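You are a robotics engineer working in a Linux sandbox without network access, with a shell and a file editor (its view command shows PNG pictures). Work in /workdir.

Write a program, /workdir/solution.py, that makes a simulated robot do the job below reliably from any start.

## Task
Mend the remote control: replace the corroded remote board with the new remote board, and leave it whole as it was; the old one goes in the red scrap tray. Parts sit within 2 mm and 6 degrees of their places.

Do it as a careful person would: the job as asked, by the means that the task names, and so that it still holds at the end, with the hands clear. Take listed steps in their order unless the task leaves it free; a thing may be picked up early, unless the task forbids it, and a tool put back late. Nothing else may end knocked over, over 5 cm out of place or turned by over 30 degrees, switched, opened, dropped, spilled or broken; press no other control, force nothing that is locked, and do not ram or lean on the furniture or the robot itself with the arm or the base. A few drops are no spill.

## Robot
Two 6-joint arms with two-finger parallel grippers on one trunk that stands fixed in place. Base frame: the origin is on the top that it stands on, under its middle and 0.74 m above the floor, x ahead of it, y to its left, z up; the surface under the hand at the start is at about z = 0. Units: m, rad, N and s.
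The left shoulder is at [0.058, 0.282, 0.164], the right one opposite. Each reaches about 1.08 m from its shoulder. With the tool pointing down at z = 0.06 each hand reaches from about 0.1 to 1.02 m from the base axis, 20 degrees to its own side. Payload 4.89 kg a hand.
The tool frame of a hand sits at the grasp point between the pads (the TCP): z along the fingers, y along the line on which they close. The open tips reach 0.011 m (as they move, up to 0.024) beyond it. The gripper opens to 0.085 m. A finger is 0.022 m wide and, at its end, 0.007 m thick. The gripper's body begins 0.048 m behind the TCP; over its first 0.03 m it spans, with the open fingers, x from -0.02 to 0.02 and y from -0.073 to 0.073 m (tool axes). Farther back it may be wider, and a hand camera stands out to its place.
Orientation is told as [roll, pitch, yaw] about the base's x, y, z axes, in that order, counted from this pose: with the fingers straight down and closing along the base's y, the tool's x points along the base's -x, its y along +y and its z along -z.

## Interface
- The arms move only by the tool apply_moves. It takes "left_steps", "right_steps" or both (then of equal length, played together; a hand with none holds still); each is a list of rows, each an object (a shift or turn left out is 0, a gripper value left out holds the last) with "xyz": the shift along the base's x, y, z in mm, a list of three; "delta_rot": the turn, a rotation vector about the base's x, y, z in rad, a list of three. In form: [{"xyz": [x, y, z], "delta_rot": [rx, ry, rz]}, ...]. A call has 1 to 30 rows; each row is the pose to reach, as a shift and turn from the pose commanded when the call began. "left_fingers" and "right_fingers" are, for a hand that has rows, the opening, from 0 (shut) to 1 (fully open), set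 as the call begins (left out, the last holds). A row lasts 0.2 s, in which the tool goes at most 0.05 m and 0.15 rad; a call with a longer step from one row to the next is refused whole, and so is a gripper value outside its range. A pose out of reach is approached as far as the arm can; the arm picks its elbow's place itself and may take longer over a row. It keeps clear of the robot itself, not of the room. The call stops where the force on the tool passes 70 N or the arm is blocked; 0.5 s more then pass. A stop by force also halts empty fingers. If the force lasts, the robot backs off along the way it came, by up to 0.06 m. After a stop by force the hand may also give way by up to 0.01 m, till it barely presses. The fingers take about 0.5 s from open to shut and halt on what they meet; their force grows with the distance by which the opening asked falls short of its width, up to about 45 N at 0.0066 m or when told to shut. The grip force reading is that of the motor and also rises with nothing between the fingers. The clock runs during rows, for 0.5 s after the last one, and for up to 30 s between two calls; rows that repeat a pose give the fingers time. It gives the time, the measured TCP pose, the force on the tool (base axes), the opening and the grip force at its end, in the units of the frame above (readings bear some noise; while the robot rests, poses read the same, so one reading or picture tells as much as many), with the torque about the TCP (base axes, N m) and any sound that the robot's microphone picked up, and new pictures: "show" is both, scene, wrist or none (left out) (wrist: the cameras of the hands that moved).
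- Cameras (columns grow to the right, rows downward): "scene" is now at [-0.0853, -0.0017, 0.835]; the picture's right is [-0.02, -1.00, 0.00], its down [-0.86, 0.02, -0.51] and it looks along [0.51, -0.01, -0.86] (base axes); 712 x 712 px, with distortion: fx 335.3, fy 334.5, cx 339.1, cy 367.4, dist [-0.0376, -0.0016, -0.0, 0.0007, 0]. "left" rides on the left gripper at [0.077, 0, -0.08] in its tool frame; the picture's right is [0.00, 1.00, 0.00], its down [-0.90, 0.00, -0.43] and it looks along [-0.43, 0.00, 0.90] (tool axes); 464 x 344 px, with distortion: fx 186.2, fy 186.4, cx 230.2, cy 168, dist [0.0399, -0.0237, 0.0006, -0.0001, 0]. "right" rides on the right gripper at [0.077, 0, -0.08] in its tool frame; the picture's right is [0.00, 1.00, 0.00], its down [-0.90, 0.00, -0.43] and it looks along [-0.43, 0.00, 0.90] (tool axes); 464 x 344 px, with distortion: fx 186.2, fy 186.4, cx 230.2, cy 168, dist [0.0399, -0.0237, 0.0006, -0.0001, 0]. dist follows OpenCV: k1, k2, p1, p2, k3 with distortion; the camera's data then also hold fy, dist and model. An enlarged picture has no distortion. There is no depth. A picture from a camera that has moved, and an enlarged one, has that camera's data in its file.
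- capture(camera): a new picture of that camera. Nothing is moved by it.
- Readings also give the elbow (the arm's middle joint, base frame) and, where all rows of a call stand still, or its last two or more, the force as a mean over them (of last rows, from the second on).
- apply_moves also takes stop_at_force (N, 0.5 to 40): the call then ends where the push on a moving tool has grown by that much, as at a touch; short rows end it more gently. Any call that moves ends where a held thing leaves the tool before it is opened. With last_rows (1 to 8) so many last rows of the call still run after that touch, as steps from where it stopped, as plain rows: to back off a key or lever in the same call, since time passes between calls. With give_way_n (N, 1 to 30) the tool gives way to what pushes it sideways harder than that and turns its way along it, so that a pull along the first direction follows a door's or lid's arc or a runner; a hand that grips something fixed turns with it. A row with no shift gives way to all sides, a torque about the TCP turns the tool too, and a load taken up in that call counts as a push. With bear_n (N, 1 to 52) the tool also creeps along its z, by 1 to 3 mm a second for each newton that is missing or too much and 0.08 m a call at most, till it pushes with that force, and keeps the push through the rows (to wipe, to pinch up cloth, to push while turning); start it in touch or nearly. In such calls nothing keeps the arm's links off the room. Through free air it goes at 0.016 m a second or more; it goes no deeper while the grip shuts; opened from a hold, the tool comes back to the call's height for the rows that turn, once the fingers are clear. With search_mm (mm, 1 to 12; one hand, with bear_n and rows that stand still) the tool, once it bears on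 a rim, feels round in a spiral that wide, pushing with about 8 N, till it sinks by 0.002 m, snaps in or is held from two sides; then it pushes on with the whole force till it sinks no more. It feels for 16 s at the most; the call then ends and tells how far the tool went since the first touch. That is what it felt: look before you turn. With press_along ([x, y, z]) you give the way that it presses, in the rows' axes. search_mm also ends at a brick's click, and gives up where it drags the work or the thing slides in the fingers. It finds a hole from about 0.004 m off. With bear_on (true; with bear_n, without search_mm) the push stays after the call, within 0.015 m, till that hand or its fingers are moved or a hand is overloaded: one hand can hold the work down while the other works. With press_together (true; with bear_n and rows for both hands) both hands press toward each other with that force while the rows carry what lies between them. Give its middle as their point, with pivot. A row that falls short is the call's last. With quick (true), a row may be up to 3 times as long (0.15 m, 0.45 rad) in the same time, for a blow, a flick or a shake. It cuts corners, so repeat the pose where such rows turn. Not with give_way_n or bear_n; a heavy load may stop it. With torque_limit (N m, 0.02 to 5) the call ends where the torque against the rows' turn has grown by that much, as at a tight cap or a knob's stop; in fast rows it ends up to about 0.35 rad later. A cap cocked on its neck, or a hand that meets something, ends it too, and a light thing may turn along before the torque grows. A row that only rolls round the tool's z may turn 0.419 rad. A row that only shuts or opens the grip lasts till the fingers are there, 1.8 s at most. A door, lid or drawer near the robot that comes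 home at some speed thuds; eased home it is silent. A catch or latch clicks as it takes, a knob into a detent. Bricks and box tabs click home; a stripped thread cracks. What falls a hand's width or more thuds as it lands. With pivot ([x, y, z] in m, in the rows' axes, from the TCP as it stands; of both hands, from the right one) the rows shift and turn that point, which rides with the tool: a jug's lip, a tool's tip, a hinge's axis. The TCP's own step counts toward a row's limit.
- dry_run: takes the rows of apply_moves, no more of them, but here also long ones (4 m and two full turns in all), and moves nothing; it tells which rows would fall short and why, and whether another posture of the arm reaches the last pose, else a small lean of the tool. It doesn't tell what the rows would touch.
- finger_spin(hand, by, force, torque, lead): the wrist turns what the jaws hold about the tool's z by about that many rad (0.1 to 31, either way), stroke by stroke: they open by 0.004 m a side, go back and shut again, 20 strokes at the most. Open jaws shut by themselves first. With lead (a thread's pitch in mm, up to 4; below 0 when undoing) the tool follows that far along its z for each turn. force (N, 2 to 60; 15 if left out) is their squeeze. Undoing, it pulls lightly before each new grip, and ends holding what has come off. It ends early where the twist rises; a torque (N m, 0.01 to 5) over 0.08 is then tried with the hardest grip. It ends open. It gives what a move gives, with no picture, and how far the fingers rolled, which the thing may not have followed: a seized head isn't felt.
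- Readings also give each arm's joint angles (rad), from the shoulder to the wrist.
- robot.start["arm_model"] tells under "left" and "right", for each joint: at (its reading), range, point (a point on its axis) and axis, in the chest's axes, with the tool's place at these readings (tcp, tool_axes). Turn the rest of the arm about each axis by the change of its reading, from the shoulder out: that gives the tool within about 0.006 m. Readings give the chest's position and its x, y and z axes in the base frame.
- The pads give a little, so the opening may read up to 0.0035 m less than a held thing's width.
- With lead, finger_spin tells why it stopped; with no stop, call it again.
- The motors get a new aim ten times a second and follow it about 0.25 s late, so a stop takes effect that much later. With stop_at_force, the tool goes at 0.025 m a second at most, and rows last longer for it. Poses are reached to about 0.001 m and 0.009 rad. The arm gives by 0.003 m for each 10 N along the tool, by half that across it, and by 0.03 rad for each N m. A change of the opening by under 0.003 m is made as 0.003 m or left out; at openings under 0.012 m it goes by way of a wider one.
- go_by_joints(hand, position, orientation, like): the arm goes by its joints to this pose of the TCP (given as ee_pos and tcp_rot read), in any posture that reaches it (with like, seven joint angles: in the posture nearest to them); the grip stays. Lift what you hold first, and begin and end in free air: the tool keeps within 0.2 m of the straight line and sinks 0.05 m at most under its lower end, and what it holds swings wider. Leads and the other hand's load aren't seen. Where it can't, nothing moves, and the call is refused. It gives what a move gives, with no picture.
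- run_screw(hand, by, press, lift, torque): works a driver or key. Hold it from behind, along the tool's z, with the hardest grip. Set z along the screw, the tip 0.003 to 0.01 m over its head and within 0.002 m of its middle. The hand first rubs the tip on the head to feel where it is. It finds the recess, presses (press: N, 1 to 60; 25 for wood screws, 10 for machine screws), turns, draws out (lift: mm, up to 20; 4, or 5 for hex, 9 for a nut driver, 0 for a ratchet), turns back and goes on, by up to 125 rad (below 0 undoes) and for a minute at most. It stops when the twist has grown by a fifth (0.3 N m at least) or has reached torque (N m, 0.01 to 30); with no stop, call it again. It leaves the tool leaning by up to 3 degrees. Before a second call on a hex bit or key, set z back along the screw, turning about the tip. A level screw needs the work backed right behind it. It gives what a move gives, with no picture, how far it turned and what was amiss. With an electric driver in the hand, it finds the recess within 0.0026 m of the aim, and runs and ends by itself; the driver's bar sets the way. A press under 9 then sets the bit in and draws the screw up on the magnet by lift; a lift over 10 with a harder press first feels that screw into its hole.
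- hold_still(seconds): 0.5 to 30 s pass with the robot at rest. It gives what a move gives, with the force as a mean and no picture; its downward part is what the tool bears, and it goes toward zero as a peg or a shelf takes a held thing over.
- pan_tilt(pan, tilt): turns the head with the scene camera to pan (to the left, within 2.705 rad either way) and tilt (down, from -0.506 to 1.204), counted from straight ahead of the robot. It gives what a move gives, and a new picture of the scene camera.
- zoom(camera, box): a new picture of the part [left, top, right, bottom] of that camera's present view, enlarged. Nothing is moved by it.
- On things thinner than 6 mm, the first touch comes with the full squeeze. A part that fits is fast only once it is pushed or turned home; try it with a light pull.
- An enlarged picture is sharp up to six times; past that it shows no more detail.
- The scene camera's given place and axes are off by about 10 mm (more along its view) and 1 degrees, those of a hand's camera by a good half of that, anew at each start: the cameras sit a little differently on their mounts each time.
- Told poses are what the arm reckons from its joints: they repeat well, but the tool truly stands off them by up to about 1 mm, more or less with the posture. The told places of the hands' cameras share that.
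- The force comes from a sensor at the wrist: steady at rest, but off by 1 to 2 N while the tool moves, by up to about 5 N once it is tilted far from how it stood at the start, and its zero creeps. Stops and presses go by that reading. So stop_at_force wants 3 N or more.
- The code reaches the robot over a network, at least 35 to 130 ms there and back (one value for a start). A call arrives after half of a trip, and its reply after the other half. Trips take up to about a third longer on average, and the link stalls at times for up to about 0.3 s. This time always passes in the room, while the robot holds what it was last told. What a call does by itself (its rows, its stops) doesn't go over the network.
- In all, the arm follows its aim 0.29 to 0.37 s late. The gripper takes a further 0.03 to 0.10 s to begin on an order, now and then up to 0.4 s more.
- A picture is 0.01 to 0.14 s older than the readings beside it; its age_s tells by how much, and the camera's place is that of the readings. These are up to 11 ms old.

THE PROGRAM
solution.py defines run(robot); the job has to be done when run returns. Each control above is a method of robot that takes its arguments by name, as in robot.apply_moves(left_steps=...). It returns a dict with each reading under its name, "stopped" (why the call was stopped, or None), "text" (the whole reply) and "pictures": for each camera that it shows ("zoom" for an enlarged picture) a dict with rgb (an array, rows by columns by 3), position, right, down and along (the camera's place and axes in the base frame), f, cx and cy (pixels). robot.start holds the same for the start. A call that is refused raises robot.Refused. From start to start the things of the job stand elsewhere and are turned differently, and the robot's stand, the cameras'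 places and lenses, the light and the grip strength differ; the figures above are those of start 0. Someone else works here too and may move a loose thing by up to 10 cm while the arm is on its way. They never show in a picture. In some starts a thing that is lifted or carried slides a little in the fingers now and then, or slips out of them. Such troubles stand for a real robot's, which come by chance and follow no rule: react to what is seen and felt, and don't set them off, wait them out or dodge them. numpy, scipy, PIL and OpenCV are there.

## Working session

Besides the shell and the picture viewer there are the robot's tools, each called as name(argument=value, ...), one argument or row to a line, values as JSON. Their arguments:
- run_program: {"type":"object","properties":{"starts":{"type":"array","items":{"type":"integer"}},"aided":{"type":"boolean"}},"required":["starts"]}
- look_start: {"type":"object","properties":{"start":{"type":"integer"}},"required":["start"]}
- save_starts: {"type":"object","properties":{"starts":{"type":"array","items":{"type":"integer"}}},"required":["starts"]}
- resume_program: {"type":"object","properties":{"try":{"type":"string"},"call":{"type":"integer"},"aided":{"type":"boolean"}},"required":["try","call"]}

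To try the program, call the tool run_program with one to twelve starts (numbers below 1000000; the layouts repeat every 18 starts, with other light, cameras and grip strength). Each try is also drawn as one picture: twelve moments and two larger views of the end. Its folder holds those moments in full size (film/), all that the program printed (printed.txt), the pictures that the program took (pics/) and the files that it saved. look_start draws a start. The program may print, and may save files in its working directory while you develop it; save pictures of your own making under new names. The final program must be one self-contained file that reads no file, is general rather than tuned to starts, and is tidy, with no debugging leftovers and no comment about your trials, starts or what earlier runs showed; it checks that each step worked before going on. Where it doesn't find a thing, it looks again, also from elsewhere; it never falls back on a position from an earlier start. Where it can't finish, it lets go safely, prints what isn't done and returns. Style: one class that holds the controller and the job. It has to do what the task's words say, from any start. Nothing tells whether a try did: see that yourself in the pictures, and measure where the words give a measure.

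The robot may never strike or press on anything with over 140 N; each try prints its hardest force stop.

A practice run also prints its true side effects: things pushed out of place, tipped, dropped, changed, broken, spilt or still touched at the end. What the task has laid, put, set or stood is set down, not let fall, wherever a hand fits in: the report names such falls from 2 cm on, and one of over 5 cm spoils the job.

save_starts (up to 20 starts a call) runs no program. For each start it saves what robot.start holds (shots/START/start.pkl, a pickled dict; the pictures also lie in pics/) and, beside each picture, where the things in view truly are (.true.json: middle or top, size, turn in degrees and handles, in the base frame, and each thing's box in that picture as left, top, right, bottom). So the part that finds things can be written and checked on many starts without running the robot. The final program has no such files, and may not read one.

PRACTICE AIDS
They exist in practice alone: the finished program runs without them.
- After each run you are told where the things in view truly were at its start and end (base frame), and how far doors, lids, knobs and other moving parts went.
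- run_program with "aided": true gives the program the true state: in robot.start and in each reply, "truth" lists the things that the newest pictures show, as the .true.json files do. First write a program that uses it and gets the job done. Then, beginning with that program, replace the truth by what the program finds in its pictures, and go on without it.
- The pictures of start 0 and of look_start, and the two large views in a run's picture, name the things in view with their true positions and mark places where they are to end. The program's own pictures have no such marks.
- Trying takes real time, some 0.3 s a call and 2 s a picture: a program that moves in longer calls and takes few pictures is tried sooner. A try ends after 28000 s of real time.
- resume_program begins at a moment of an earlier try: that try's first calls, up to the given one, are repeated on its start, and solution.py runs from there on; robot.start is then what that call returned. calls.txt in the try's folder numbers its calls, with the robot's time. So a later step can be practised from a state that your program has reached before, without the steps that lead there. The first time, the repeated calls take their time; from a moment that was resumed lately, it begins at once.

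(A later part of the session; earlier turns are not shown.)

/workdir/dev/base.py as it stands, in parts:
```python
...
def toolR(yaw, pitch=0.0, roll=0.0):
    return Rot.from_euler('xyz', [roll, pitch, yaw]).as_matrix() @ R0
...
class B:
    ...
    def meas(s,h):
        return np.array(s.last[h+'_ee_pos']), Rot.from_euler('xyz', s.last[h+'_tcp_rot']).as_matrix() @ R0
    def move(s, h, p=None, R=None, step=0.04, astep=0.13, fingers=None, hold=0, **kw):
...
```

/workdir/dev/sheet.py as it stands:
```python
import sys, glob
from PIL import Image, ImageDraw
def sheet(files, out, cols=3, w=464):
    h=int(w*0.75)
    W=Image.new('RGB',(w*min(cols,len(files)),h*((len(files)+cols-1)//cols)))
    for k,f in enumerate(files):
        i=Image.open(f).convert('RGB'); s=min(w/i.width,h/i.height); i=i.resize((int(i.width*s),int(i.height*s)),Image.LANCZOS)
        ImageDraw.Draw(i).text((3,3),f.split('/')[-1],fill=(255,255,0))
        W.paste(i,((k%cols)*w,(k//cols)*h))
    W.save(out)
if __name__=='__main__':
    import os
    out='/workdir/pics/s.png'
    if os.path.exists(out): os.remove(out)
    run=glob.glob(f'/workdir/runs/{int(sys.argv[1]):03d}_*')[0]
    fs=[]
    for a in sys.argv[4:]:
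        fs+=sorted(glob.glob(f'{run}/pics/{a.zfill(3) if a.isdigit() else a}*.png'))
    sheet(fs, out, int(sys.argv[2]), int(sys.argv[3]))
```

```bash
cd /workdir && cut -c1-200 runs/012_start1/printed.txt | head -150; ls runs/012_start1/pics | grep png
```

```text
===== find the parts
  #1 1s l n1 [0.4817, 0.2872, 0.3402] [0.0, 0.0, 0.002] F[0.1, -0.3, -1.1] w0.0852 g0.1  
  #2 3s l n5 [0.5, 0.4202, 0.3396] [-0.002, 0.0, 0.002] F[0.3, 0.0, -0.4] w0.0852 g0.1  
  #3 4s r n2 [0.5472, -0.1209, 0.3403] [0.002, -0.002, 0.002] F[-0.6, -0.2, -1.0] w0.0852 g0.0  
  #4 6s r n9 [0.5, -0.4501, 0.3394] [0.002, -0.002, 0.002] F[0.0, 0.0, -0.5] w0.0852 g0.0  
  #5 pan_tilt 
  #6 zoom 
 ACCEPT [0.85, 0.67, 0.65, 0.64] job board at [344.4  17.7  22.6] yaw 82.3 tilt 2.0 | ERR xy [3.4 3.7] z 22.6 yaw 0.3 (tilt 0, age 3)
 ACCEPT [0.81, 0.18, 0.16, 0.15] remote at [352.6  84.   28.9] yaw -130.1 tilt 0.7 | ERR xy [1.7 9.7] z 21.6 yaw -0.1 (tilt 0, age 0)
 ACCEPT [1.0, 0.71, 0.7, 0.61] new board at [ 387.8 -197.    37. ] yaw 81.8 tilt 1.1 | ERR xy [1.8 8. ] z 22.0 yaw -0.2 (tilt 0, age 0)
 ACCEPT [0.99, 0.58, 0.53, 0.46] scrap tray at [384.8 233.1  24.4] yaw 171.7 tilt 1.7 | ERR xy [ 3.8 13.1] z 17.4 yaw -0.3 (tilt 0, age 0)
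===== calibrate the hand's camera
  #7 17s l n21 [0.3841, -0.2222, 0.0859] [0.0, 0.002, -1.719] F[-0.2, 1.5, 0.1] w0.0852 g0.0 {'left_fingers': 1.0} 
  #8 18s l n1 [0.3838, -0.2221, 0.0863] [0.0, 0.002, -1.719] F[0.0, 0.7, -0.1] w0.0852 g0.2 {'show': 'wrist'} 
 REJECT [0.2, 0.19, 0.18] new board at [ 390.7 -201.2   31.4] yaw -98.0 tilt 0.4 | ERR xy [4.7 3.8] z 16.4 yaw -0.0 (tilt 0, age 0)
 ACCEPT [1.0, 0.73, 0.71] new board at [ 388.8 -198.7    9.7] yaw -97.9 tilt 0.6 | ERR xy [2.8 6.3] z -5.3 yaw 0.1 (tilt 0, age 0)
  #9 19s l n2 [0.3852, -0.2279, 0.0687] [0.0, 0.002, -1.71] F[-0.1, -0.1, 0.4] w0.0852 g0.1  
  #10 20s l n2 [0.3843, -0.2289, 0.0656] [0.0, 0.002, -1.71] F[-0.2, 0.6, -0.1] w0.0852 g0.1 {'stop_at_force': 7} 
  #11 21s l n1 [0.3843, -0.2289, 0.0657] [0.0, 0.002, -1.71] F[-0.1, 0.3, 0.0] w0.0852 g0.0 {'show': 'wrist'} 
 ACCEPT [1.0, 0.73, 0.71] new board at [ 388.8 -199.     9.8] yaw -97.9 tilt 0.5 | ERR xy [2.8 6. ] z -5.2 yaw 0.1 (tilt 0, age 0)
  #12 22s l n1 [0.3843, -0.2289, 0.0682] [0.0, 0.002, -1.71] F[0.2, 0.8, -0.3] w0.0852 g0.0  
  #13 24s l n6 [0.431, -0.2248, 0.0855] [0.0, -0.003, -1.206] F[0.7, 0.4, -0.2] w0.0852 g0.1  
  #14 25s l n1 [0.4309, -0.2247, 0.0854] [0.0, -0.003, -1.206] F[0.7, 0.5, -0.4] w0.0852 g0.0 {'show': 'wrist'} 
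 ACCEPT [0.89, 0.7, 0.68] new board at [ 385.  -197.5   10. ] yaw -97.9 tilt 0.7 | ERR xy [-1.   7.5] z -5.0 yaw 0.1 (tilt 0, age 0)
  #15 28s l n10 [0.424, -0.1982, 0.0685] [0.0, -0.003, -0.21] F[0.1, -0.3, -0.4] w0.0852 g0.0  
  #16 29s l n2 [0.424, -0.1984, 0.0653] [0.0, -0.003, -0.211] F[-0.5, -0.2, 0.0] w0.0852 g0.1 {'stop_at_force': 7} 
  #17 30s l n1 [0.424, -0.1984, 0.0654] [0.0, -0.003, -0.211] F[-0.4, -0.2, 0.1] w0.0852 g0.1 {'show': 'wrist'} 
 ACCEPT [1.0, 0.73, 0.71] new board at [ 378.5 -201.    10.1] yaw -98.0 tilt 0.5 | ERR xy [-7.5  4. ] z -4.9 yaw -0.0 (tilt 0, age 0)
  #18 31s l n1 [0.4242, -0.1984, 0.0684] [0.0, -0.003, -0.211] F[0.3, 0.1, -0.2] w0.0852 g0.0  
  #19 35s l n14 [0.3353, -0.2223, 0.0706] [0.002, 0.0, -1.709] F[0.9, 0.4, 0.2] w0.0852 g0.1  
  #20 36s l n1 [0.3354, -0.2222, 0.0706] [0.002, 0.0, -1.707] F[0.7, 0.6, 0.2] w0.0852 g0.0 {'show': 'wrist'} 
 ACCEPT [0.98, 0.73, 0.71] new board at [ 388.9 -198.4   10.1] yaw -98.1 tilt 1.0 | ERR xy [2.9 6.6] z -4.9 yaw -0.1 (tilt 0, age 0)
  #21 39s l n9 [0.3356, 0.0649, 0.0689] [0.0, 0.007, -2.271] F[-0.8, -0.4, -0.7] w0.0852 g0.1 {'left_fingers': 1.0} 
  #22 40s l n2 [0.3369, 0.0646, 0.0657] [-0.004, -0.005, -2.271] F[-0.1, 0.1, -0.2] w0.0852 g0.1 {'stop_at_force': 7} 
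  #23 41s l n1 [0.3369, 0.0646, 0.0658] [-0.004, -0.005, -2.271] F[-0.2, 0.0, -0.3] w0.0852 g0.0 {'show': 'wrist'} 
 ACCEPT [0.91, 0.22, 0.19] remote at [349.5  73.9   3.8] yaw -130.7 tilt 0.4 | ERR xy [-1.5 -0.2] z -3.1 yaw -0.7 (tilt 0, age 0)
  #24 42s l n1 [0.3367, 0.0647, 0.0689] [-0.002, -0.005, -2.271] F[0.3, 0.2, -0.6] w0.0852 g0.0  
  #25 43s l n2 [0.3503, 0.0747, 0.0685] [0.003, 0.0, -2.281] F[-0.1, 0.2, 0.4] w0.038 g0.0 {'left_fingers': 0.445} 
  #26 44s l n4 [0.3494, 0.0733, 0.0604] [-0.009, 0.002, -2.281] F[-0.3, -0.4, 0.1] w0.038 g0.0 {'stop_at_force': 7} 
  #27 46s l n2 [0.3494, 0.0745, 0.0602] [0.004, 0.001, -2.281] F[0.5, -0.3, 0.6] w0.038 g0.1  
  #28 47s l n2 [0.3493, 0.0735, 0.0603] [0.004, 0.001, -2.281] F[0.6, -0.4, 0.2] w0.038 g0.0  
  #29 48s l n2 [0.3494, 0.0744, 0.0602] [-0.002, -0.005, -2.281] F[0.2, -0.2, -0.1] w0.038 g0.0  
  #30 51s l n30 [0.3493, 0.0745, 0.0542] [-0.002, -0.004, -2.281] F[0.2, 0.1, 1.1] w0.038 g0.0 {'stop_at_force': 4} ["stopped in row 11 (left hand): the force on the tool changed by as much as was ask
  #31 52s l n2 [0.3495, 0.0734, 0.0685] [-0.002, -0.005, -2.281] F[0.2, -0.2, -0.4] w0.038 g0.1  
  #32 53s l n1 [0.3495, 0.0734, 0.0685] [-0.003, -0.005, -2.281] F[0.1, -0.1, -0.5] w0.038 g0.0 {'show': 'wrist'} 
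 ACCEPT [0.91, 0.33, 0.23] remote at [349.5  73.8   6.8] yaw -130.8 tilt 0.5 | ERR xy [-1.5 -0.4] z -0.0 yaw -0.8 (tilt 0, age 0)
 MOUNT [ -2.1   4.5  -1.2 -26.   -8.6   5.2] floor 6.8
    job board at [341.3   7.4   6.8] yaw -97.7 tilt 2.0 | ERR xy [ 0.3 -6.6] z 6.8 yaw 0.3 (tilt 0, age 0)
    remote at [349.5  73.8   6.8] yaw -130.8 tilt 0.5 | ERR xy [-1.5 -0.4] z -0.0 yaw -0.8 (tilt 0, age 0)
    new board at [ 384.6 -205.5   14.2] yaw -98.5 tilt 1.0 | ERR xy [-1.4 -0.5] z -0.8 yaw -0.5 (tilt 0, age 0)
    scrap tray at [381.8 222.8   6.8] yaw 171.7 tilt 1.7 | ERR xy [0.8 2.8] z -0.2 yaw -0.3 (tilt 0, age 0)
    rest 0 at [ 309.4 -197.1    6.8] yaw -97.8 tilt 2.0
    rest 1 at [ 234.4 -186.8    6.8] yaw -97.9 tilt 2.0
===== take the face plate off
  #33 54s l n2 [0.3333, 0.055, 0.0684] [0.003, 0.003, -2.288] F[-0.1, 0.5, 0.0] w0.0852 g0.1 {'left_fingers': 1.0} 
  #34 56s l n2 [0.3331, 0.0552, 0.0655] [0.004, 0.004, -2.279] F[0.3, -0.1, -0.1] w0.0852 g0.0 {'stop_at_force': 7} 
  #35 56s l n1 [0.3332, 0.0552, 0.0655] [0.004, 0.004, -2.279] F[0.0, -0.1, 0.1] w0.0852 g0.1 {'show': 'wrist'} 
 ACCEPT [0.93, 0.56, 0.17] remote at [349.8  73.9   6.8] yaw -130.7 tilt 0.0 | ERR xy [-1.2 -0.2] z -0.2 yaw -0.7 (tilt 0, age 0)
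  #36 58s l n1 [0.3332, 0.0553, 0.0683] [0.004, 0.004, -2.279] F[0.1, 0.2, 0.0] w0.0852 g0.1  
  #37 59s l n2 [0.3495, 0.0733, 0.0696] [-0.004, -0.003, -2.281] F[-0.2, 0.0, -0.4] w0.0592 g0.0 {'left_fingers': 0.692} 
  #38 61s l n6 [0.3505, 0.0741, 0.0575] [-0.004, -0.003, -2.279] F[-0.2, 0.6, 0.2] w0.0592 g0.1 {'stop_at_force': 7} 
  #39 62s l n2 [0.3494, 0.0743, 0.0576] [0.003, 0.003, -2.288] F[0.5, 0.7, 0.1] w0.0592 g0.0  
  #40 63s l n2 [0.3494, 0.0742, 0.0575] [0.004, 0.003, -2.281] F[0.3, 0.5, 0.1] w0.0592 g0.1  
  #41 64s l n2 [0.3505, 0.0732, 0.0574] [-0.004, -0.004, -2.28] F[0.2, 0.7, 0.8] w0.0592 g0.1  
  #42 65s l n1 [0.3505, 0.0732, 0.0574] [-0.004, -0.004, -2.28] F[0.0, 0.7, 0.8] w0.0592 g0.0 {'show': 'wrist'} 
 ACCEPT [0.86, 0.21] remote at [349.7  74.2   6.7] yaw -130.8 tilt 0.4 | ERR xy [-1.4  0.1] z -0.2 yaw -0.8 (tilt 0, age 0)
  #43 67s l n6 [0.3497, 0.074, 0.044] [-0.004, -0.004, -2.28] F[0.0, 0.0, 0.3] w0.0592 g0.1 {'stop_at_force': 7} 
  #44 68s l n2 [0.3499, 0.0751, 0.0442] [0.01, -0.005, -2.281] F[-0.1, -0.6, 0.5] w0.0592 g0.0  
  #45 70s l n2 [0.3495, 0.0741, 0.0428] [0.003, -0.011, -2.29] F[-0.2, 0.0, 0.2] w0.0592 g0.1  
  #46 71s l n2 [0.3496, 0.0739, 0.0438] [-0.002, -0.003, -2.281] F[-0.5, -0.1, 0.1] w0.0592 g0.1  
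  #47 72s l n4 [0.3496, 0.074, 0.0444] [-0.002, -0.003, -2.281] F[0.2, 0.3, -0.3] w0.05 g26.3 {'left_fingers': 0.469} 
  #48 76s r n16 [0.2617, -0.0271, 0.1233] [-0.003, -0.393, 0.862] F[-1.3, 0.6, -0.6] w0.066 g0.1 {'right_fingers': 0.774} 
  #49 78s r n3 [0.2779, -0.0086, 0.0632] [-0.003, -0.393, 0.862] F[-1.1, 0.9, 0.4] w0.066 g0.0  
  #50 81s r n10 [0.2842, -0.0012, 0.041] [-0.003, -0.393, 0.853] F[-0.8, 0.5, 0.2] w0.066 g0.1 {'stop_at_force': 7} 
  #51 82s r n2 [0.2843, -0.001, 0.04] [-0.004, -0.395, 0.862] F[-1.1, 0.4, 0.1] w0.066 g0.1  
  #52 83s r n2 [0.2843, -0.0022, 0.0408] [-0.003, -0.393, 0.862] F[-0.9, 0.5, 0.3] w0.066 g0.0  
  #53 84s r n2 [0.2852, -0.0009, 0.04] [-0.003, -0.393, 0.862] F[-1.1, 0.5, 0.0] w0.066 g0.1  
  #54 86s r n4 [0.2849, -0.0012, 0.0401] [-0.005, -0.393, 0.862] F[-1.0, 0.5, -0.1] w0.05 g28.7 {'right_fingers': 0.0} 
  #55 88s l n5 [0.3495, 0.0743, 0.0503] [0.004, -0.005, -2.281] F[0.3, -0.6, 0.0] w0.05 g26.3  ['heard: pop']
  #56 89s l n3 [0.3497, 0.0741, 0.0704] [0.004, -0.004, -2.281] F[-0.1, 0.2, -1.0] w0.05 g26.1  
  #57 91s r n4 [0.2851, -0.0008, 0.0401] [-0.005, -0.393, 0.862] F[-0.7, 0.9, 0.4] w0.0664 g0.1 {'right_fingers': 0.774} 
  #58 92s r n4 [0.261, -0.0275, 0.1238] [-0.005, -0.395, 0.862] F[-0.3, 0.8, -0.7] w0.0664 g0.1  
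  #59 94s r n5 [0.2606, -0.0276, 0.2739] [-0.005, -0.393, 0.862] F[-0.7, 1.7, 0.2] w0.0664 g0.0  
  #60 97s r n13 [0.5005, -0.4499, 0.3397] [0.004, -0.002, -0.003] F[-0.5, 0.2, 0.2] w0.0664 g0.1  
  #61 98s l n1 [0.3496, 0.0741, 0.0703] [0.004, -0.004, -2.281] F[0.1, 0.0, -1.2] w0.05 g26.4 {'show': 'wrist'} 
 HOLD [ 0.6 -0.4 25.1 -0.5 -3.7  0.4] face plate at [349.7  74.7  45.2] yaw -130.7 tilt 0.5 | ERR xy [-0.3 -0.3] z -0.8 yaw -0.7 (tilt 0, age 0)
  #62 101s l n10 [0.2455, -0.2245, 0.0725] [-0.002, 0.005, -1.707] F[-0.4, 0.0, -0.2] w0.05 g26.9  
  #63 102s l n1 [0.2457, -0.2243, 0.0726] [-0.002, 0.005, -1.707] F[-0.4, 0.2, -0.1] w0.05 g26.2 {'show': 'wrist'} 
 HOLD [  0.6  -0.9  27.6   1.6 -17.6   7.9] face plate at [ 244.9 -223.4   45. ] yaw -98.3 tilt 0.8 | ERR xy [-1.1 -0.4] z 0.0 yaw -0.3 (tilt 0, age 0)
 ACCEPT [1.0, 0.75, 0.68] rest 0 at [ 309.9 -195.6    6.7] yaw -98.2 tilt 0.0
  #64 104s l n3 [0.3104, -0.1966, 0.0726] [0.0, 0.016, -1.698] F[-0.5, -0.8, -0.8] w0.05 g26.2  
  #65 105s l n4 [0.3109, -0.1975, 0.0587] [0.007, 0.019, -1.707] F[-0.1, 0.2, -0.2] w0.05 g26.0 {'stop_at_force': 7} 
  #66 106s l n1 [0.3109, -0.1975, 0.0588] [0.007, 0.019, -1.707] F[-0.1, 0.4, -0.3] w0.05 g26.3 {'show': 'wrist'} 
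 HOLD [  1.   -0.7  27.9  -0.9 -10.    6.6] face plate at [ 310.6 -196.    30.9] yaw -98.2 tilt 0.7 | ERR xy [-1.4  0. ] z 0.9 yaw -0.2 (tilt 1, age 0)
  #67 109s l n8 [0.3102, -0.1966, 0.0402] [-0.002, 0.011, -1.709] F[0.2, -0.3, 0.4] w0.05 g26.2 {'stop_at_force': 7} 
  #68 112s l n12 [0.3102, -0.1965, 0.0345] [0.0, 0.007, -1.709] F[0.4, -0.5, 0.7] w0.05 g26.3 {'stop_at_force': 4} ["stopped in row 12 (left hand): the force on the tool changed by as much as was aske
  #69 114s l n4 [0.3101, -0.1965, 0.0344] [0.0, 0.005, -1.708] F[0.2, -0.5, 0.3] w0.0584 g0.1 {'left_fingers': 0.68} 
  #70 115s l n5 [0.3099, -0.1965, 0.0685] [0.0, 0.005, -1.708] F[-0.1, 0.2, 0.0] w0.0584 g0.0  
  #71 116s l n2 [0.3062, -0.2205, 0.0684] [0.0, 0.002, -1.715] F[-0.4, 0.4, -0.7] w0.0852 g0.0 {'left_fingers': 1.0} 
  #72 118s l n2 [0.3061, -0.2191, 0.0653] [0.0, 0.0, -1.715] F[-0.1, 0.0, -0.2] w0.0852 g0.1 {'stop_at_force': 7} 
  #73 118s l n1 [0.3061, -0.2192, 0.0653] [0.0, 0.0, -1.715] F[-0.2, 0.1, -0.3] w0.0852 g0.1 {'show': 'wrist'} 
 ACCEPT [0.93, 0.77, 0.69] face plate at [ 309.5 -196.1    6. ] yaw -98.3 tilt 1.0 | ERR xy [-1.5 -0.1] z -1.0 yaw -0.3 (tilt 0, age 0)
===== take the keypad out
  #74 120s l n1 [0.306, -0.2204, 0.0684] [0.0, 0.0, -1.715] F[0.4, 0.1, 0.0] w0.0852 g0.1  
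  #75 122s l n9 [0.3332, 0.0562, 0.0689] [-0.002, -0.002, -2.285] F[0.0, -0.2, -0.8] w0.0852 g0.1 {'left_fingers': 1.0} 
  #76 123s l n2 [0.3329, 0.0548, 0.0658] [-0.002, -0.002, -2.285] F[0.0, -0.4, 0.0] w0.0852 g0.0 {'stop_at_force': 7} 
  #77 124s l n1 [0.333, 0.0548, 0.0659] [-0.002, -0.002, -2.285] F[0.2, -0.6, 0.1] w0.0852 g0.0 {'show': 'wrist'} 
 ACCEPT [0.97, 0.24, 0.22] keypad at [349.7  74.7  26.8] yaw -130.9 tilt 0.5 | ERR xy [-1.3 -0.3] z -0.2 yaw 0.1 (tilt 0, age 0)
  #78 125s l n1 [0.333, 0.055, 0.0677] [-0.002, -0.002, -2.285] F[0.7, 0.0, 0.0] w0.0852 g0.0  
  #79 126s l n2 [0.3499, 0.075, 0.0688] [0.004, -0.009, -2.284] F[-0.3, -0.6, -0.2] w0.0472 g0.0 {'left_fingers': 0.551} 
  #80 128s l n6 [0.35, 0.0749, 0.0566] [0.004, -0.007, -2.284] F[0.1, -0.1, 0.0] w0.0472 g0.1 {'stop_at_force': 7} 
  #81 130s l n2 [0.3502, 0.0745, 0.0556] [-0.009, -0.007, -2.285] F[-0.2, -0.6, 0.0] w0.0472 g0.2  
  #82 131s l n2 [0.3491, 0.0759, 0.0566] [0.004, -0.007, -2.276] F[0.0, 0.0, 0.1] w0.0472 g0.1  
  #83 132s l n2 [0.3501, 0.0748, 0.0566] [-0.004, -0.014, -2.285] F[-0.2, -0.2, -0.9] w0.0472 g0.0  
  #84 133s l n1 [0.3501, 0.0748, 0.0566] [-0.004, -0.014, -2.285] F[-0.2, -0.3, -0.6] w0.0472 g0.0 {'show': 'wrist'} 
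 ACCEPT [0.98, 0.32, 0.3] keypad at [349.6  74.7  26.7] yaw -130.9 tilt 0.6 | ERR xy [-1.4 -0.3] z -0.3 yaw 0.1 (tilt 0, age 0)
  #85 135s l n4 [0.3498, 0.0748, 0.0491] [0.002, -0.009, -2.285] F[-0.1, 0.0, 0.4] w0.0472 g0.0 {'stop_at_force': 7} 
  #86 136s l n2 [0.3499, 0.0748, 0.0504] [0.003, -0.009, -2.285] F[0.3, -0.3, -0.3] w0.0472 g0.0  
  #87 137s l n2 [0.3499, 0.0748, 0.0504] [0.003, -0.009, -2.285] F[0.3, -0.3, -0.1] w0.0472 g0.1  
  #88 138s l n2 [0.3488, 0.0748, 0.0491] [0.003, -0.009, -2.285] F[0.7, -0.4, -0.1] w0.0472 g0.0  
  #89 140s l n4 [0.3495, 0.0744, 0.05] [-0.004, -0.013, -2.283] F[0.0, 0.0, 0.8] w0.0324 g1.8 {'left_fingers': 0.387} ['stopped in row 3 (left hand): the held thing left the tool; the commanded pose i
  #90 141s l n3 [0.3493, 0.0748, 0.0686] [-0.004, -0.013, -2.283] F[0.1, 0.5, -0.3] w0.032 g1.4  
  #91 142s l n1 [0.3493, 0.0748, 0.0684] [-0.004, -0.013, -2.283] F[0.2, 0.3, -0.5] w0.032 g1.9 {'show': 'wrist'} 
 HOLD [ 0.6 -0.3 22.7 -4.7 11.1 -2.1] keypad at [349.2  75.3  45.7] yaw -130.7 tilt 0.1 | ERR xy [-0.8 -0.7] z 0.7 yaw -0.7 (tilt 1, age 0)
  #92 145s l n10 [0.2894, -0.2309, 0.0702] [-0.003, -0.009, -1.706] F[0.1, 0.0, -0.3] w0.032 g1.7  
  #93 146s l n1 [0.2895, -0.2306, 0.0702] [-0.004, -0.008, -1.709] F[-0.2, 0.1, -0.5] w0.032 g2.0 {'show': 'wrist'} 
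Trying again to take the keypad out: the keypad is not in the fingers.
  #94 148s l n2 [0.286, -0.2541, 0.069] [-0.005, 0.0, -1.709] F[-0.7, -0.2, -0.7] w0.0848 g0.0 {'left_fingers': 1.0} 
  #95 149s l n2 [0.286, -0.2551, 0.0659] [0.004, 0.0, -1.708] F[-0.3, -0.1, -0.2] w0.0848 g0.0 {'stop_at_force': 7} 
  #96 150s l n1 [0.286, -0.2551, 0.0661] [0.004, 0.0, -1.708] F[-0.4, -0.1, 0.0] w0.0848 g0.1 {'show': 'wrist'} 
 REJECT [0.16, 0.16, 0.15] keypad at [ 314.1 -236.3    3.3] yaw -98.0 tilt 0.1 | ERR xy [26.1 -7.3] z -15.7 yaw 2.0 (tilt 0, age 0)
 REJECT [0.16, 0.16, 0.15] keypad at [ 314.1 -236.3    3.3] yaw -98.0 tilt 0.1 | ERR xy [26.1 -7.3] z -15.7 yaw 2.0 (tilt 0, age 0)
 REJECT [0.59, 0.27, 0.15] keypad at [ 286.5 -230.    18.3] yaw -100.6 tilt 0.7 | ERR xy [-1.5 -1. ] z -0.7 yaw -0.6 (tilt 0, age 0)
 REJECT [0.11, 0.1, 0.06] keypad at [ 272.  -214.5   24.6] yaw -97.0 tilt 0.2 | ERR xy [-16.   14.5] z 5.6 yaw 3.0 (tilt 0, age 0)
 ACCEPT [0.21, 0.18, 0.17, 0.16] keypad at [ 286.6 -230.    18.4] yaw -100.6 tilt 0.8 | ERR xy [-1.4 -1. ] z -0.6 yaw -0.6 (tilt 0, age 0)
  #97 152s l n1 [0.286, -0.2549, 0.0679] [0.004, 0.0, -1.708] F[0.3, -0.3, -0.2] w0.0848 g0.1  
  #98 153s l n2 [0.2816, -0.2547, 0.0955] [0.004, 0.0, -1.752] F[0.3, -1.0, -0.6] w0.0848 g0.0 {'left_fingers': 1.0} 
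  #99 154s l n1 [0.2816, -0.2547, 0.0954] [0.004, 0.002, -1.752] F[0.2, -0.8, -0.7] w0.0848 g0.1 {'show': 'wrist'} 
 REJECT [0.57, 0.16, 0.09] keypad at [ 286.5 -230.2   18.2] yaw -100.6 tilt 0.5 | ERR xy [-1.5 -1.2] z -0.8 yaw -0.6 (tilt 0, age 0)
 REJECT [0.16, 0.16, 0.16] keypad at [ 318.  -213.9   -1.5] yaw -98.1 tilt 0.2 | ERR xy [30.  15.1] z -20.5 yaw 1.9 (tilt 0, age 0)
 REJECT [0.56, 0.14, 0.13] keypad at [ 286.5 -230.2   18.1] yaw -100.6 tilt 0.5 | ERR xy [-1.5 -1.2] z -0.9 yaw -0.6 (tilt 0, age 0)
 REJECT [0.1, 0.09, 0.07] keypad at [ 272.1 -217.7   22.9] yaw -100.4 tilt 0.0 | ERR xy [-15.9  11.3] z 3.9 yaw -0.4 (tilt 0, age 0)
 REJECT [0.25, 0.18, 0.16, 0.16] keypad at [ 389.  -198.7    7.9] yaw -98.2 tilt 0.4 | ERR xy [101.   30.3] z -11.1 yaw 1.8 (tilt 0, age 0)
  #100 157s l n5 [0.2816, -0.2551, 0.2452] [0.004, 0.0, -1.752] F[0.2, -0.3, -0.4] w0.0848 g0.1  
  #101 162s l n18 [0.5002, 0.4199, 0.34] [-0.003, -0.007, -0.005] F[0.0, -0.3, -0.3] w0.0848 g0.1  
  #102 pan_tilt 
  #103 zoom 
 ACCEPT [0.56, 0.3, 0.27, 0.26] keypad at [357.5  86.7  35.2] yaw -129.4 tilt 2.3 | ERR xy [ 69.5 315.7] z 16.2 yaw -29.4 (tilt 0, age 0)
  #104 169s l n20 [0.3409, 0.068, 0.1256] [-0.004, 0.002, -2.258] F[0.7, -0.3, -0.3] w0.0848 g0.0 {'left_fingers': 1.0} 
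  #105 170s l n1 [0.3411, 0.0681, 0.1258] [-0.002, 0.002, -2.257] F[0.6, -0.2, -0.1] w0.0848 g0.0 {'show': 'wrist'} 
000_left.png
000_right.png
000_scene.png
006_scene.png
007_zoom.png
010_left.png
013_left.png
017_left.png
021_left.png
025_left.png
028_left.png
040_left.png
043_left.png
052_left.png
076_left.png
079_left.png
082_left.png
091_left.png
096_left.png
104_left.png
112_left.png
115_left.png
118_left.png
122_left.png
126_scene.png
127_zoom.png
129_left.png
```

```bash
cd /workdir && python3 dev/sheet.py 12 3 464 076 082 091 104 112 115; grep -n "#89 " runs/012_start1/printed.txt;  grep -n "#30 " runs/012_start1/printed.txt
```

```text
121:  #89 140s l n4 [0.3495, 0.0744, 0.05] [-0.004, -0.013, -2.283] F[0.0, 0.0, 0.8] w0.0324 g1.8 {'left_fingers': 0.387} ['stopped in row 3 (left hand): the held thing left the tool; the commanded pose is now the measured one']
43:  #30 51s l n30 [0.3493, 0.0745, 0.0542] [-0.002, -0.004, -2.281] F[0.2, 0.1, 1.1] w0.038 g0.0 {'stop_at_force': 4} ["stopped in row 11 (left hand): the force on the tool changed by as much as was asked; the commanded pose now lies on the row's line, as far along as the tool got"]
```

View /workdir/pics/s.png

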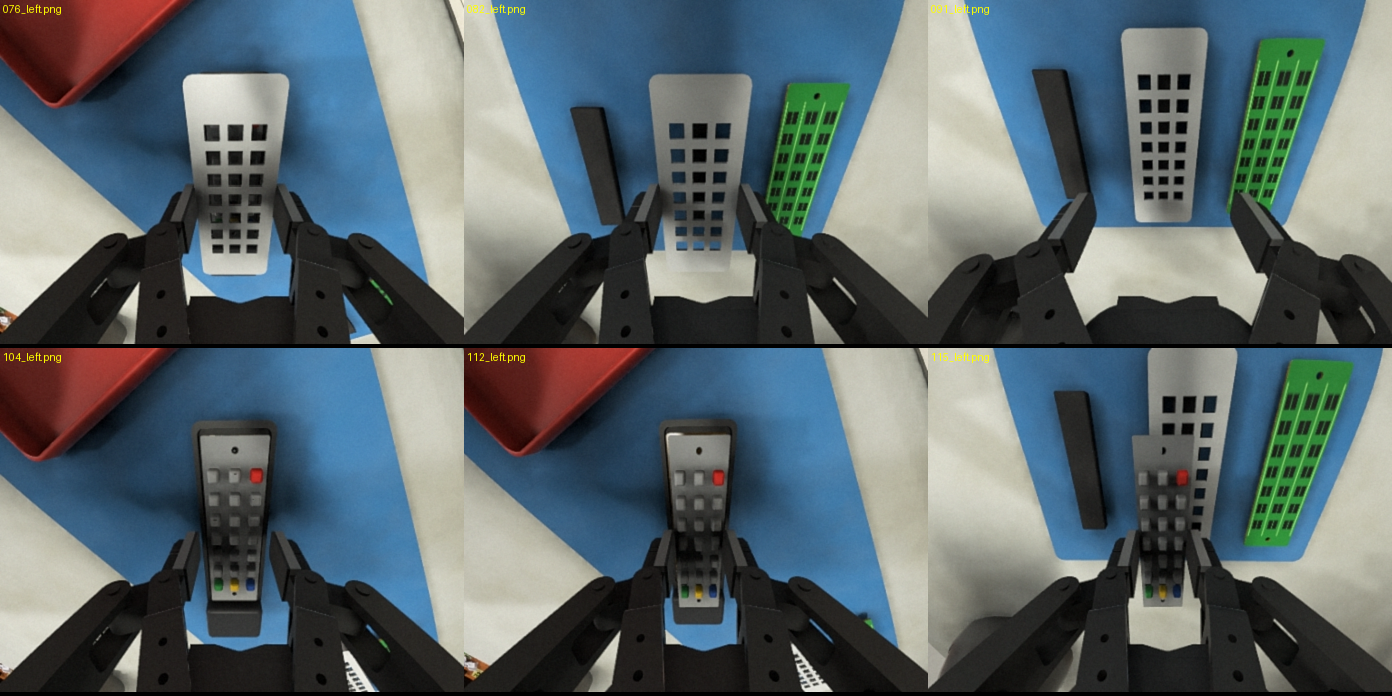

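```bash
cd /workdir && cat > dev/e7.py <<'EOF'

def run(robot):
    b=B(robot)
    h='left'
    def show(tag,r):
        p,R=b.meas(h)
        e=(p-b.pos[h])*1000; a=Rot.from_matrix(R@b.R[h].T).as_rotvec()*1000
        print(tag, np.round(e,1), np.round(a,1), r['left_joint angles'])
    b.move(h,[0.42,0.3,0.25])
    P=np.array([0.33,0.06,0.1]); R=toolR(-1.8)
    show('arr',b.move(h,P,R,hold=1))
    for ax in range(3):
        for sgn in (1,-1):
            for k in range(7):
                d=np.zeros(3); d[ax]=sgn*0.0003
                show(f'step {ax} {sgn}', b.move(h,b.pos[h]+d,hold=1))
    for d in ([0,0,10],[0,0,10],[10,0,0],[-10,0,0],[0,10,0],[0,-10,0],[0,0,4],[0,0,4],[0,0,30]):
        for step in (0.003,0.0006):
            if np.linalg.norm(d)/1000/step>28: continue
            b.move(h,P+np.array(d)/1000,hold=1)
            show(f'from {d} {step}', b.move(h,P,step=step,hold=1))
            show(f'    wait', b.move(h,P,hold=8))
EOF
cat dev/base.py dev/e7.py > solution.py
```

```text
(no output)
```

run_program(
  starts=[1],
  aided=true,
)

```text
start 1: the program ran to its end; ended at 164 s after 95 calls; force stops 0; side effects: none; picture: runs/013_start1/film.png
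truly, at the start (base frame, m): remote body middle [0.338, 0.059, 0.02], turned -130.0 degrees; new remote board middle [0.386, -0.205, 0.016], turned -98.0 degrees; rubber keypad middle [0.351, 0.075, 0.032], turned -130.0 degrees; face plate middle [0.351, 0.075, 0.026], turned -130.0 degrees; red scrap tray top [0.381, 0.22, 0.011], turned 82.0 degrees; remote control leaflet middle [0.625, 0.015, 0.133], turned -90.0 degrees; scrap tray middle [0.381, 0.22, 0.016], turned -98.0 degrees; job board middle [0.341, 0.014, 0.008], turned -98.0 degrees
truly, at the end (base frame, m): remote body middle [0.338, 0.059, 0.02], turned -130.0 degrees; new remote board middle [0.386, -0.205, 0.016], turned -98.0 degrees; rubber keypad middle [0.351, 0.075, 0.032], turned -130.0 degrees; face plate middle [0.351, 0.075, 0.026], turned -130.0 degrees; red scrap tray top [0.381, 0.22, 0.011], turned 82.0 degrees; job board middle [0.341, 0.014, 0.008], turned -98.0 degrees; scrap tray middle [0.381, 0.22, 0.016], turned -98.0 degrees; remote control leaflet middle [0.625, 0.015, 0.133], turned -90.0 degrees
1.5  2.4 -3. ] [0.625, 0.059, 0.0, 2.19, 2.248, 1.569, -1.178]
    wait [ 0.2 -0.3  0.1] [-1.5  2.4 -3. ] [0.625, 0.059, 0.0, 2.19, 2.248, 1.569, -1.178]
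from [10, 0, 0] 0.0006 [ 0.2 -0.4  0.1] [-1.5  2.4 -3. ] [0.625, 0.058, 0.0, 2.19, 2.246, 1.569, -1.178]
    wait [ 0.2 -0.4  0.1] [-1.5  2.4 -3. ] [0.625, 0.058, 0.0, 2.19, 2.246, 1.569, -1.178]
from [-10, 0, 0] 0.003 [ 0.3 -0.5  0.2] [-1.5  2.4 -3. ] [0.625, 0.059, 0.0, 2.189, 2.246, 1.569, -1.178]
    wait [ 0.2 -0.5  0.3] [-1.5  2.4 -3. ] [0.625, 0.059, 0.0, 2.189, 2.246, 1.569, -1.178]
from [-10, 0, 0] 0.0006 [ 0.1 -0.1 -0.2] [-1.5  2.4 -3. ] [0.623, 0.059, 0.0, 2.192, 2.248, 1.569, -1.18]
    wait [ 0.  -0.1 -0.2] [-1.5  2.4 -3. ] [0.623, 0.059, 0.0, 2.192, 2.248, 1.569, -1.18]
from [0, 10, 0] 0.003 [ 0.4 -0.5 -0.2] [-1.5  2.4 -3. ] [0.625, 0.059, 0.0, 2.19, 2.248, 1.569, -1.178]
    wait [ 0.4 -0.5 -0.1] [-1.5  2.4 -3. ] [0.625, 0.059, 0.0, 2.19, 2.248, 1.569, -1.178]
from [0, 10, 0] 0.0006 [ 0.5  0.2 -0.2] [-1.5  2.4 -3. ] [0.623, 0.059, 0.0, 2.192, 2.248, 1.569, -1.18]
    wait [ 0.5  0.2 -0.2] [-1.5  2.4 -3. ] [0.623, 0.059, 0.0, 2.192, 2.248, 1.569, -1.18]
from [0, -10, 0] 0.003 [ 0.5 -0.3  0.3] [-1.5  2.4 -3. ] [0.623, 0.058, 0.0, 2.19, 2.246, 1.569, -1.18]
    wait [ 0.5 -0.4  0.3] [-1.5  2.4 -3. ] [0.623, 0.059, 0.0, 2.19, 2.246, 1.569, -1.18]
from [0, -10, 0] 0.0006 [ 0.1 -0.2 -0.1] [-1.5  2.4 -3. ] [0.625, 0.059, 0.0, 2.19, 2.248, 1.569, -1.178]
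    wait [ 0.1 -0.3 -0.1] [-1.5  2.4 -3. ] [0.625, 0.059, 0.0, 2.19, 2.248, 1.569, -1.178]
from [0, 0, 4] 0.003 [ 0.2 -0.2 -0.2] [-1.5  2.4 -3. ] [0.625, 0.059, 0.0, 2.19, 2.248, 1.569, -1.178]
    wait [ 0.2 -0.2 -0.1] [-1.5  2.4 -3. ] [0.625, 0.059, 0.0, 2.19, 2.248, 1.569, -1.178]
from [0, 0, 4] 0.0006 [ 0.  -0.3 -0.2] [-1.5  2.4 -3. ] [0.625, 0.059, 0.0, 2.19, 2.248, 1.569, -1.178]
    wait [ 0.  -0.3 -0.1] [-1.5  2.4 -3. ] [0.625, 0.059, 0.0, 2.19, 2.248, 1.569, -1.178]
from [0, 0, 4] 0.003 [ 0.2 -0.3 -0.3] [-1.5  2.4 -3. ] [0.625, 0.059, 0.0, 2.19, 2.248, 1.569, -1.178]
    wait [ 0.2 -0.3 -0.2] [-1.5  2.4 -3. ] [0.625, 0.059, 0.0, 2.19, 2.248, 1.569, -1.178]
from [0, 0, 4] 0.0006 [-0.1 -0.4 -0.2] [-1.5  2.4 -3. ] [0.625, 0.059, 0.0, 2.19, 2.248, 1.569, -1.178]
    wait [-0.1 -0.4 -0.2] [-1.5  2.4 -3. ] [0.625, 0.059, 0.0, 2.19, 2.248, 1.569, -1.178]
from [0, 0, 30] 0.003 [-0.1 -0.2  0.3] [-1.5  2.4 -3. ] [0.625, 0.058, 0.0, 2.19, 2.248, 1.569, -1.178]
    wait [-0.1 -0.2  0.3] [-1.5  2.4 -3. ] [0.625, 0.058, 0.0, 2.19, 2.248, 1.569, -1.178]
```

```bash
cd /workdir && cat runs/013_start1/printed.txt
```

```text
arr [-0.2 -0.3  0.1] [-1.5  2.4 -5. ] [0.625, 0.059, 0.0, 2.19, 2.248, 1.569, -1.18]
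step 0 1 [-0.5 -0.2  0.2] [-1.5  2.4 -3. ] [0.625, 0.059, 0.0, 2.19, 2.248, 1.569, -1.178]
step 0 1 [ 0.4 -0.3 -0.2] [-1.5  2.4 -3. ] [0.623, 0.059, 0.0, 2.189, 2.248, 1.569, -1.18]
step 0 1 [-0.  -0.3 -0.1] [-1.5  2.4 -3. ] [0.623, 0.059, 0.0, 2.189, 2.248, 1.569, -1.18]
step 0 1 [-0.3 -0.3 -0.1] [-1.5  2.4 -3. ] [0.623, 0.059, 0.0, 2.189, 2.248, 1.569, -1.18]
step 0 1 [ 0.5 -0.2  0.1] [-1.5  2.4 -3. ] [0.621, 0.061, 0.0, 2.187, 2.248, 1.569, -1.182]
step 0 1 [ 0.1 -0.2  0.1] [-1.5  2.4 -3. ] [0.621, 0.061, 0.0, 2.189, 2.248, 1.569, -1.182]
step 0 1 [-0.2 -0.2  0.1] [-1.5  2.4 -3. ] [0.621, 0.061, 0.0, 2.189, 2.248, 1.569, -1.182]
step 0 -1 [ 0.1 -0.2  0.1] [-1.5  2.4 -3. ] [0.621, 0.061, 0.0, 2.189, 2.248, 1.569, -1.182]
step 0 -1 [ 0.4 -0.2  0.1] [-1.5  2.4 -3. ] [0.621, 0.061, 0.0, 2.189, 2.248, 1.569, -1.182]
step 0 -1 [-0.3 -0.2 -0.2] [-1.5  2.4 -3. ] [0.623, 0.059, 0.0, 2.189, 2.248, 1.569, -1.18]
step 0 -1 [ 0.1 -0.2 -0.2] [-1.5  2.4 -3. ] [0.623, 0.059, 0.0, 2.189, 2.248, 1.569, -1.18]
step 0 -1 [ 0.3 -0.2 -0.2] [-1.5  2.4 -3. ] [0.623, 0.059, 0.0, 2.189, 2.248, 1.569, -1.18]
step 0 -1 [ 0.7 -0.2 -0.2] [-1.5  2.4 -3. ] [0.623, 0.059, 0.0, 2.189, 2.248, 1.569, -1.18]
step 0 -1 [ 0.  -0.6  0.1] [-1.5  2.4 -3. ] [0.625, 0.059, 0.0, 2.19, 2.248, 1.569, -1.178]
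step 1 1 [ 0.1 -0.9  0.1] [-1.5  2.4 -3. ] [0.625, 0.059, 0.0, 2.19, 2.248, 1.569, -1.178]
step 1 1 [-0.2  0.1  0.1] [-1.5  2.4 -3. ] [0.623, 0.056, 0.0, 2.194, 2.248, 1.569, -1.18]
step 1 1 [-0.2 -0.3  0. ] [-1.5  2.4 -3. ] [0.623, 0.058, 0.0, 2.192, 2.248, 1.569, -1.18]
step 1 1 [-0.2 -0.5  0. ] [-1.5  2.4 -3. ] [0.623, 0.058, 0.0, 2.192, 2.248, 1.569, -1.18]
step 1 1 [-0.4  0.2 -0.1] [-1.5  2.4 -3. ] [0.621, 0.054, 0.0, 2.196, 2.248, 1.569, -1.182]
step 1 1 [-0.4 -0.2 -0.1] [-1.5  2.4 -3. ] [0.621, 0.056, 0.0, 2.196, 2.248, 1.569, -1.182]
step 1 1 [-0.5 -0.5 -0.1] [-1.5  2.4 -3. ] [0.621, 0.054, 0.0, 2.196, 2.248, 1.569, -1.182]
step 1 -1 [-0.4 -0.2 -0.1] [-1.5  2.4 -3. ] [0.621, 0.054, 0.0, 2.196, 2.248, 1.569, -1.182]
step 1 -1 [-0.4  0.1 -0.1] [-1.5  2.4 -3. ] [0.621, 0.054, 0.0, 2.196, 2.248, 1.569, -1.182]
step 1 -1 [-0.2 -0.6 -0.2] [-1.5  2.4 -3. ] [0.623, 0.058, 0.0, 2.192, 2.248, 1.569, -1.18]
step 1 -1 [-0.2 -0.3 -0.1] [-1.5  2.4 -3. ] [0.623, 0.058, 0.0, 2.192, 2.248, 1.569, -1.18]
step 1 -1 [-0.2  0.  -0.1] [-1.5  2.4 -3. ] [0.623, 0.058, 0.0, 2.192, 2.248, 1.569, -1.18]
step 1 -1 [-0.2  0.3 -0.1] [-1.5  2.4 -3. ] [0.623, 0.058, 0.0, 2.192, 2.248, 1.569, -1.18]
step 1 -1 [-0.1 -0.3 -0.1] [-1.5  2.4 -3. ] [0.625, 0.059, 0.0, 2.19, 2.248, 1.569, -1.178]
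step 2 1 [-0.1 -0.3 -0.4] [-1.5  2.4 -3. ] [0.625, 0.059, 0.0, 2.19, 2.248, 1.569, -1.178]
step 2 1 [-0.1 -0.3  0.2] [-1.5  2.4 -3. ] [0.625, 0.058, 0.0, 2.19, 2.244, 1.569, -1.178]
step 2 1 [-0.1 -0.3 -0.1] [-1.5  2.4 -3. ] [0.625, 0.058, 0.0, 2.19, 2.244, 1.569, -1.178]
step 2 1 [-0.1 -0.3 -0.4] [-1.5  2.4 -3. ] [0.625, 0.058, 0.0, 2.19, 2.244, 1.569, -1.178]
step 2 1 [ 0.  -0.4  0.4] [-1.5  2.4 -3. ] [0.625, 0.056, 0.0, 2.189, 2.243, 1.569, -1.178]
step 2 1 [ 0.  -0.4  0.1] [-1.5  2.4 -3. ] [0.625, 0.056, 0.0, 2.189, 2.243, 1.569, -1.178]
step 2 1 [-0.1 -0.4 -0.2] [-1.5  2.4 -3. ] [0.625, 0.056, 0.0, 2.189, 2.243, 1.569, -1.178]
step 2 -1 [-0.1 -0.4  0.1] [-1.5  2.4 -3. ] [0.625, 0.056, 0.0, 2.189, 2.243, 1.569, -1.178]
step 2 -1 [ 0.  -0.4  0.4] [-1.5  2.4 -3. ] [0.625, 0.056, 0.0, 2.189, 2.243, 1.569, -1.178]
step 2 -1 [-0.1 -0.4  0.7] [-1.5  2.4 -3. ] [0.625, 0.056, 0.0, 2.189, 2.243, 1.569, -1.178]
step 2 -1 [-0.1 -0.3 -0.2] [-1.5  2.4 -3. ] [0.625, 0.058, 0.0, 2.19, 2.246, 1.569, -1.178]
step 2 -1 [-0.1 -0.3  0.1] [-1.5  2.4 -3. ] [0.625, 0.058, 0.0, 2.19, 2.246, 1.569, -1.178]
step 2 -1 [ 0.  -0.3  0.4] [-1.5  2.4 -3. ] [0.625, 0.058, 0.0, 2.19, 2.246, 1.569, -1.178]
step 2 -1 [ 0.  -0.4 -0.3] [-1.5  2.4 -3. ] [0.625, 0.059, 0.0, 2.19, 2.248, 1.569, -1.178]
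from [0, 0, 10] 0.003 [-0.2 -0.3 -0.5] [-1.5  2.4 -3. ] [0.625, 0.059, 0.0, 2.192, 2.25, 1.569, -1.178]
    wait [-0.2 -0.3 -0.4] [-1.5  2.4 -3. ] [0.625, 0.059, 0.0, 2.192, 2.25, 1.569, -1.178]
from [0, 0, 10] 0.0006 [0.3 0.  0.6] [-1.5  2.4 -3. ] [0.623, 0.058, 0.0, 2.19, 2.246, 1.569, -1.18]
    wait [0.3 0.  0.7] [-1.5  2.4 -3. ] [0.623, 0.058, 0.0, 2.19, 2.246, 1.569, -1.18]
from [0, 0, 10] 0.003 [0.  0.1 0.4] [-1.5  2.4 -3. ] [0.623, 0.058, 0.0, 2.19, 2.248, 1.569, -1.18]
    wait [0.1 0.1 0.4] [-1.5  2.4 -3. ] [0.623, 0.058, 0.0, 2.19, 2.248, 1.569, -1.18]
from [0, 0, 10] 0.0006 [0.1 0.3 0.3] [-1.5  2.4 -3. ] [0.623, 0.058, 0.0, 2.192, 2.246, 1.569, -1.18]
    wait [0.1 0.3 0.2] [-1.5  2.4 -3. ] [0.623, 0.058, 0.0, 2.192, 2.246, 1.569, -1.18]
from [10, 0, 0] 0.003 [ 0.1 -0.3  0.2] [-1.5  2.4 -3. ] [0.625, 0.059, 0.0, 2.19, 2.248, 1.569, -1.178]
    wait [ 0.2 -0.3  0.1] [-1.5  2.4 -3. ] [0.625, 0.059, 0.0, 2.19, 2.248, 1.569, -1.178]
from [10, 0, 0] 0.0006 [ 0.2 -0.4  0.1] [-1.5  2.4 -3. ] [0.625, 0.058, 0.0, 2.19, 2.246, 1.569, -1.178]
    wait [ 0.2 -0.4  0.1] [-1.5  2.4 -3. ] [0.625, 0.058, 0.0, 2.19, 2.246, 1.569, -1.178]
from [-10, 0, 0] 0.003 [ 0.3 -0.5  0.2] [-1.5  2.4 -3. ] [0.625, 0.059, 0.0, 2.189, 2.246, 1.569, -1.178]
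    wait [ 0.2 -0.5  0.3] [-1.5  2.4 -3. ] [0.625, 0.059, 0.0, 2.189, 2.246, 1.569, -1.178]
from [-10, 0, 0] 0.0006 [ 0.1 -0.1 -0.2] [-1.5  2.4 -3. ] [0.623, 0.059, 0.0, 2.192, 2.248, 1.569, -1.18]
    wait [ 0.  -0.1 -0.2] [-1.5  2.4 -3. ] [0.623, 0.059, 0.0, 2.192, 2.248, 1.569, -1.18]
from [0, 10, 0] 0.003 [ 0.4 -0.5 -0.2] [-1.5  2.4 -3. ] [0.625, 0.059, 0.0, 2.19, 2.248, 1.569, -1.178]
    wait [ 0.4 -0.5 -0.1] [-1.5  2.4 -3. ] [0.625, 0.059, 0.0, 2.19, 2.248, 1.569, -1.178]
from [0, 10, 0] 0.0006 [ 0.5  0.2 -0.2] [-1.5  2.4 -3. ] [0.623, 0.059, 0.0, 2.192, 2.248, 1.569, -1.18]
    wait [ 0.5  0.2 -0.2] [-1.5  2.4 -3. ] [0.623, 0.059, 0.0, 2.192, 2.248, 1.569, -1.18]
from [0, -10, 0] 0.003 [ 0.5 -0.3  0.3] [-1.5  2.4 -3. ] [0.623, 0.058, 0.0, 2.19, 2.246, 1.569, -1.18]
    wait [ 0.5 -0.4  0.3] [-1.5  2.4 -3. ] [0.623, 0.059, 0.0, 2.19, 2.246, 1.569, -1.18]
from [0, -10, 0] 0.0006 [ 0.1 -0.2 -0.1] [-1.5  2.4 -3. ] [0.625, 0.059, 0.0, 2.19, 2.248, 1.569, -1.178]
    wait [ 0.1 -0.3 -0.1] [-1.5  2.4 -3. ] [0.625, 0.059, 0.0, 2.19, 2.248, 1.569, -1.178]
from [0, 0, 4] 0.003 [ 0.2 -0.2 -0.2] [-1.5  2.4 -3. ] [0.625, 0.059, 0.0, 2.19, 2.248, 1.569, -1.178]
    wait [ 0.2 -0.2 -0.1] [-1.5  2.4 -3. ] [0.625, 0.059, 0.0, 2.19, 2.248, 1.569, -1.178]
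from [0, 0, 4] 0.0006 [ 0.  -0.3 -0.2] [-1.5  2.4 -3. ] [0.625, 0.059, 0.0, 2.19, 2.248, 1.569, -1.178]
    wait [ 0.  -0.3 -0.1] [-1.5  2.4 -3. ] [0.625, 0.059, 0.0, 2.19, 2.248, 1.569, -1.178]
from [0, 0, 4] 0.003 [ 0.2 -0.3 -0.3] [-1.5  2.4 -3. ] [0.625, 0.059, 0.0, 2.19, 2.248, 1.569, -1.178]
    wait [ 0.2 -0.3 -0.2] [-1.5  2.4 -3. ] [0.625, 0.059, 0.0, 2.19, 2.248, 1.569, -1.178]
from [0, 0, 4] 0.0006 [-0.1 -0.4 -0.2] [-1.5  2.4 -3. ] [0.625, 0.059, 0.0, 2.19, 2.248, 1.569, -1.178]
    wait [-0.1 -0.4 -0.2] [-1.5  2.4 -3. ] [0.625, 0.059, 0.0, 2.19, 2.248, 1.569, -1.178]
from [0, 0, 30] 0.003 [-0.1 -0.2  0.3] [-1.5  2.4 -3. ] [0.625, 0.058, 0.0, 2.19, 2.248, 1.569, -1.178]
    wait [-0.1 -0.2  0.3] [-1.5  2.4 -3. ] [0.625, 0.058, 0.0, 2.19, 2.248, 1.569, -1.178]
```

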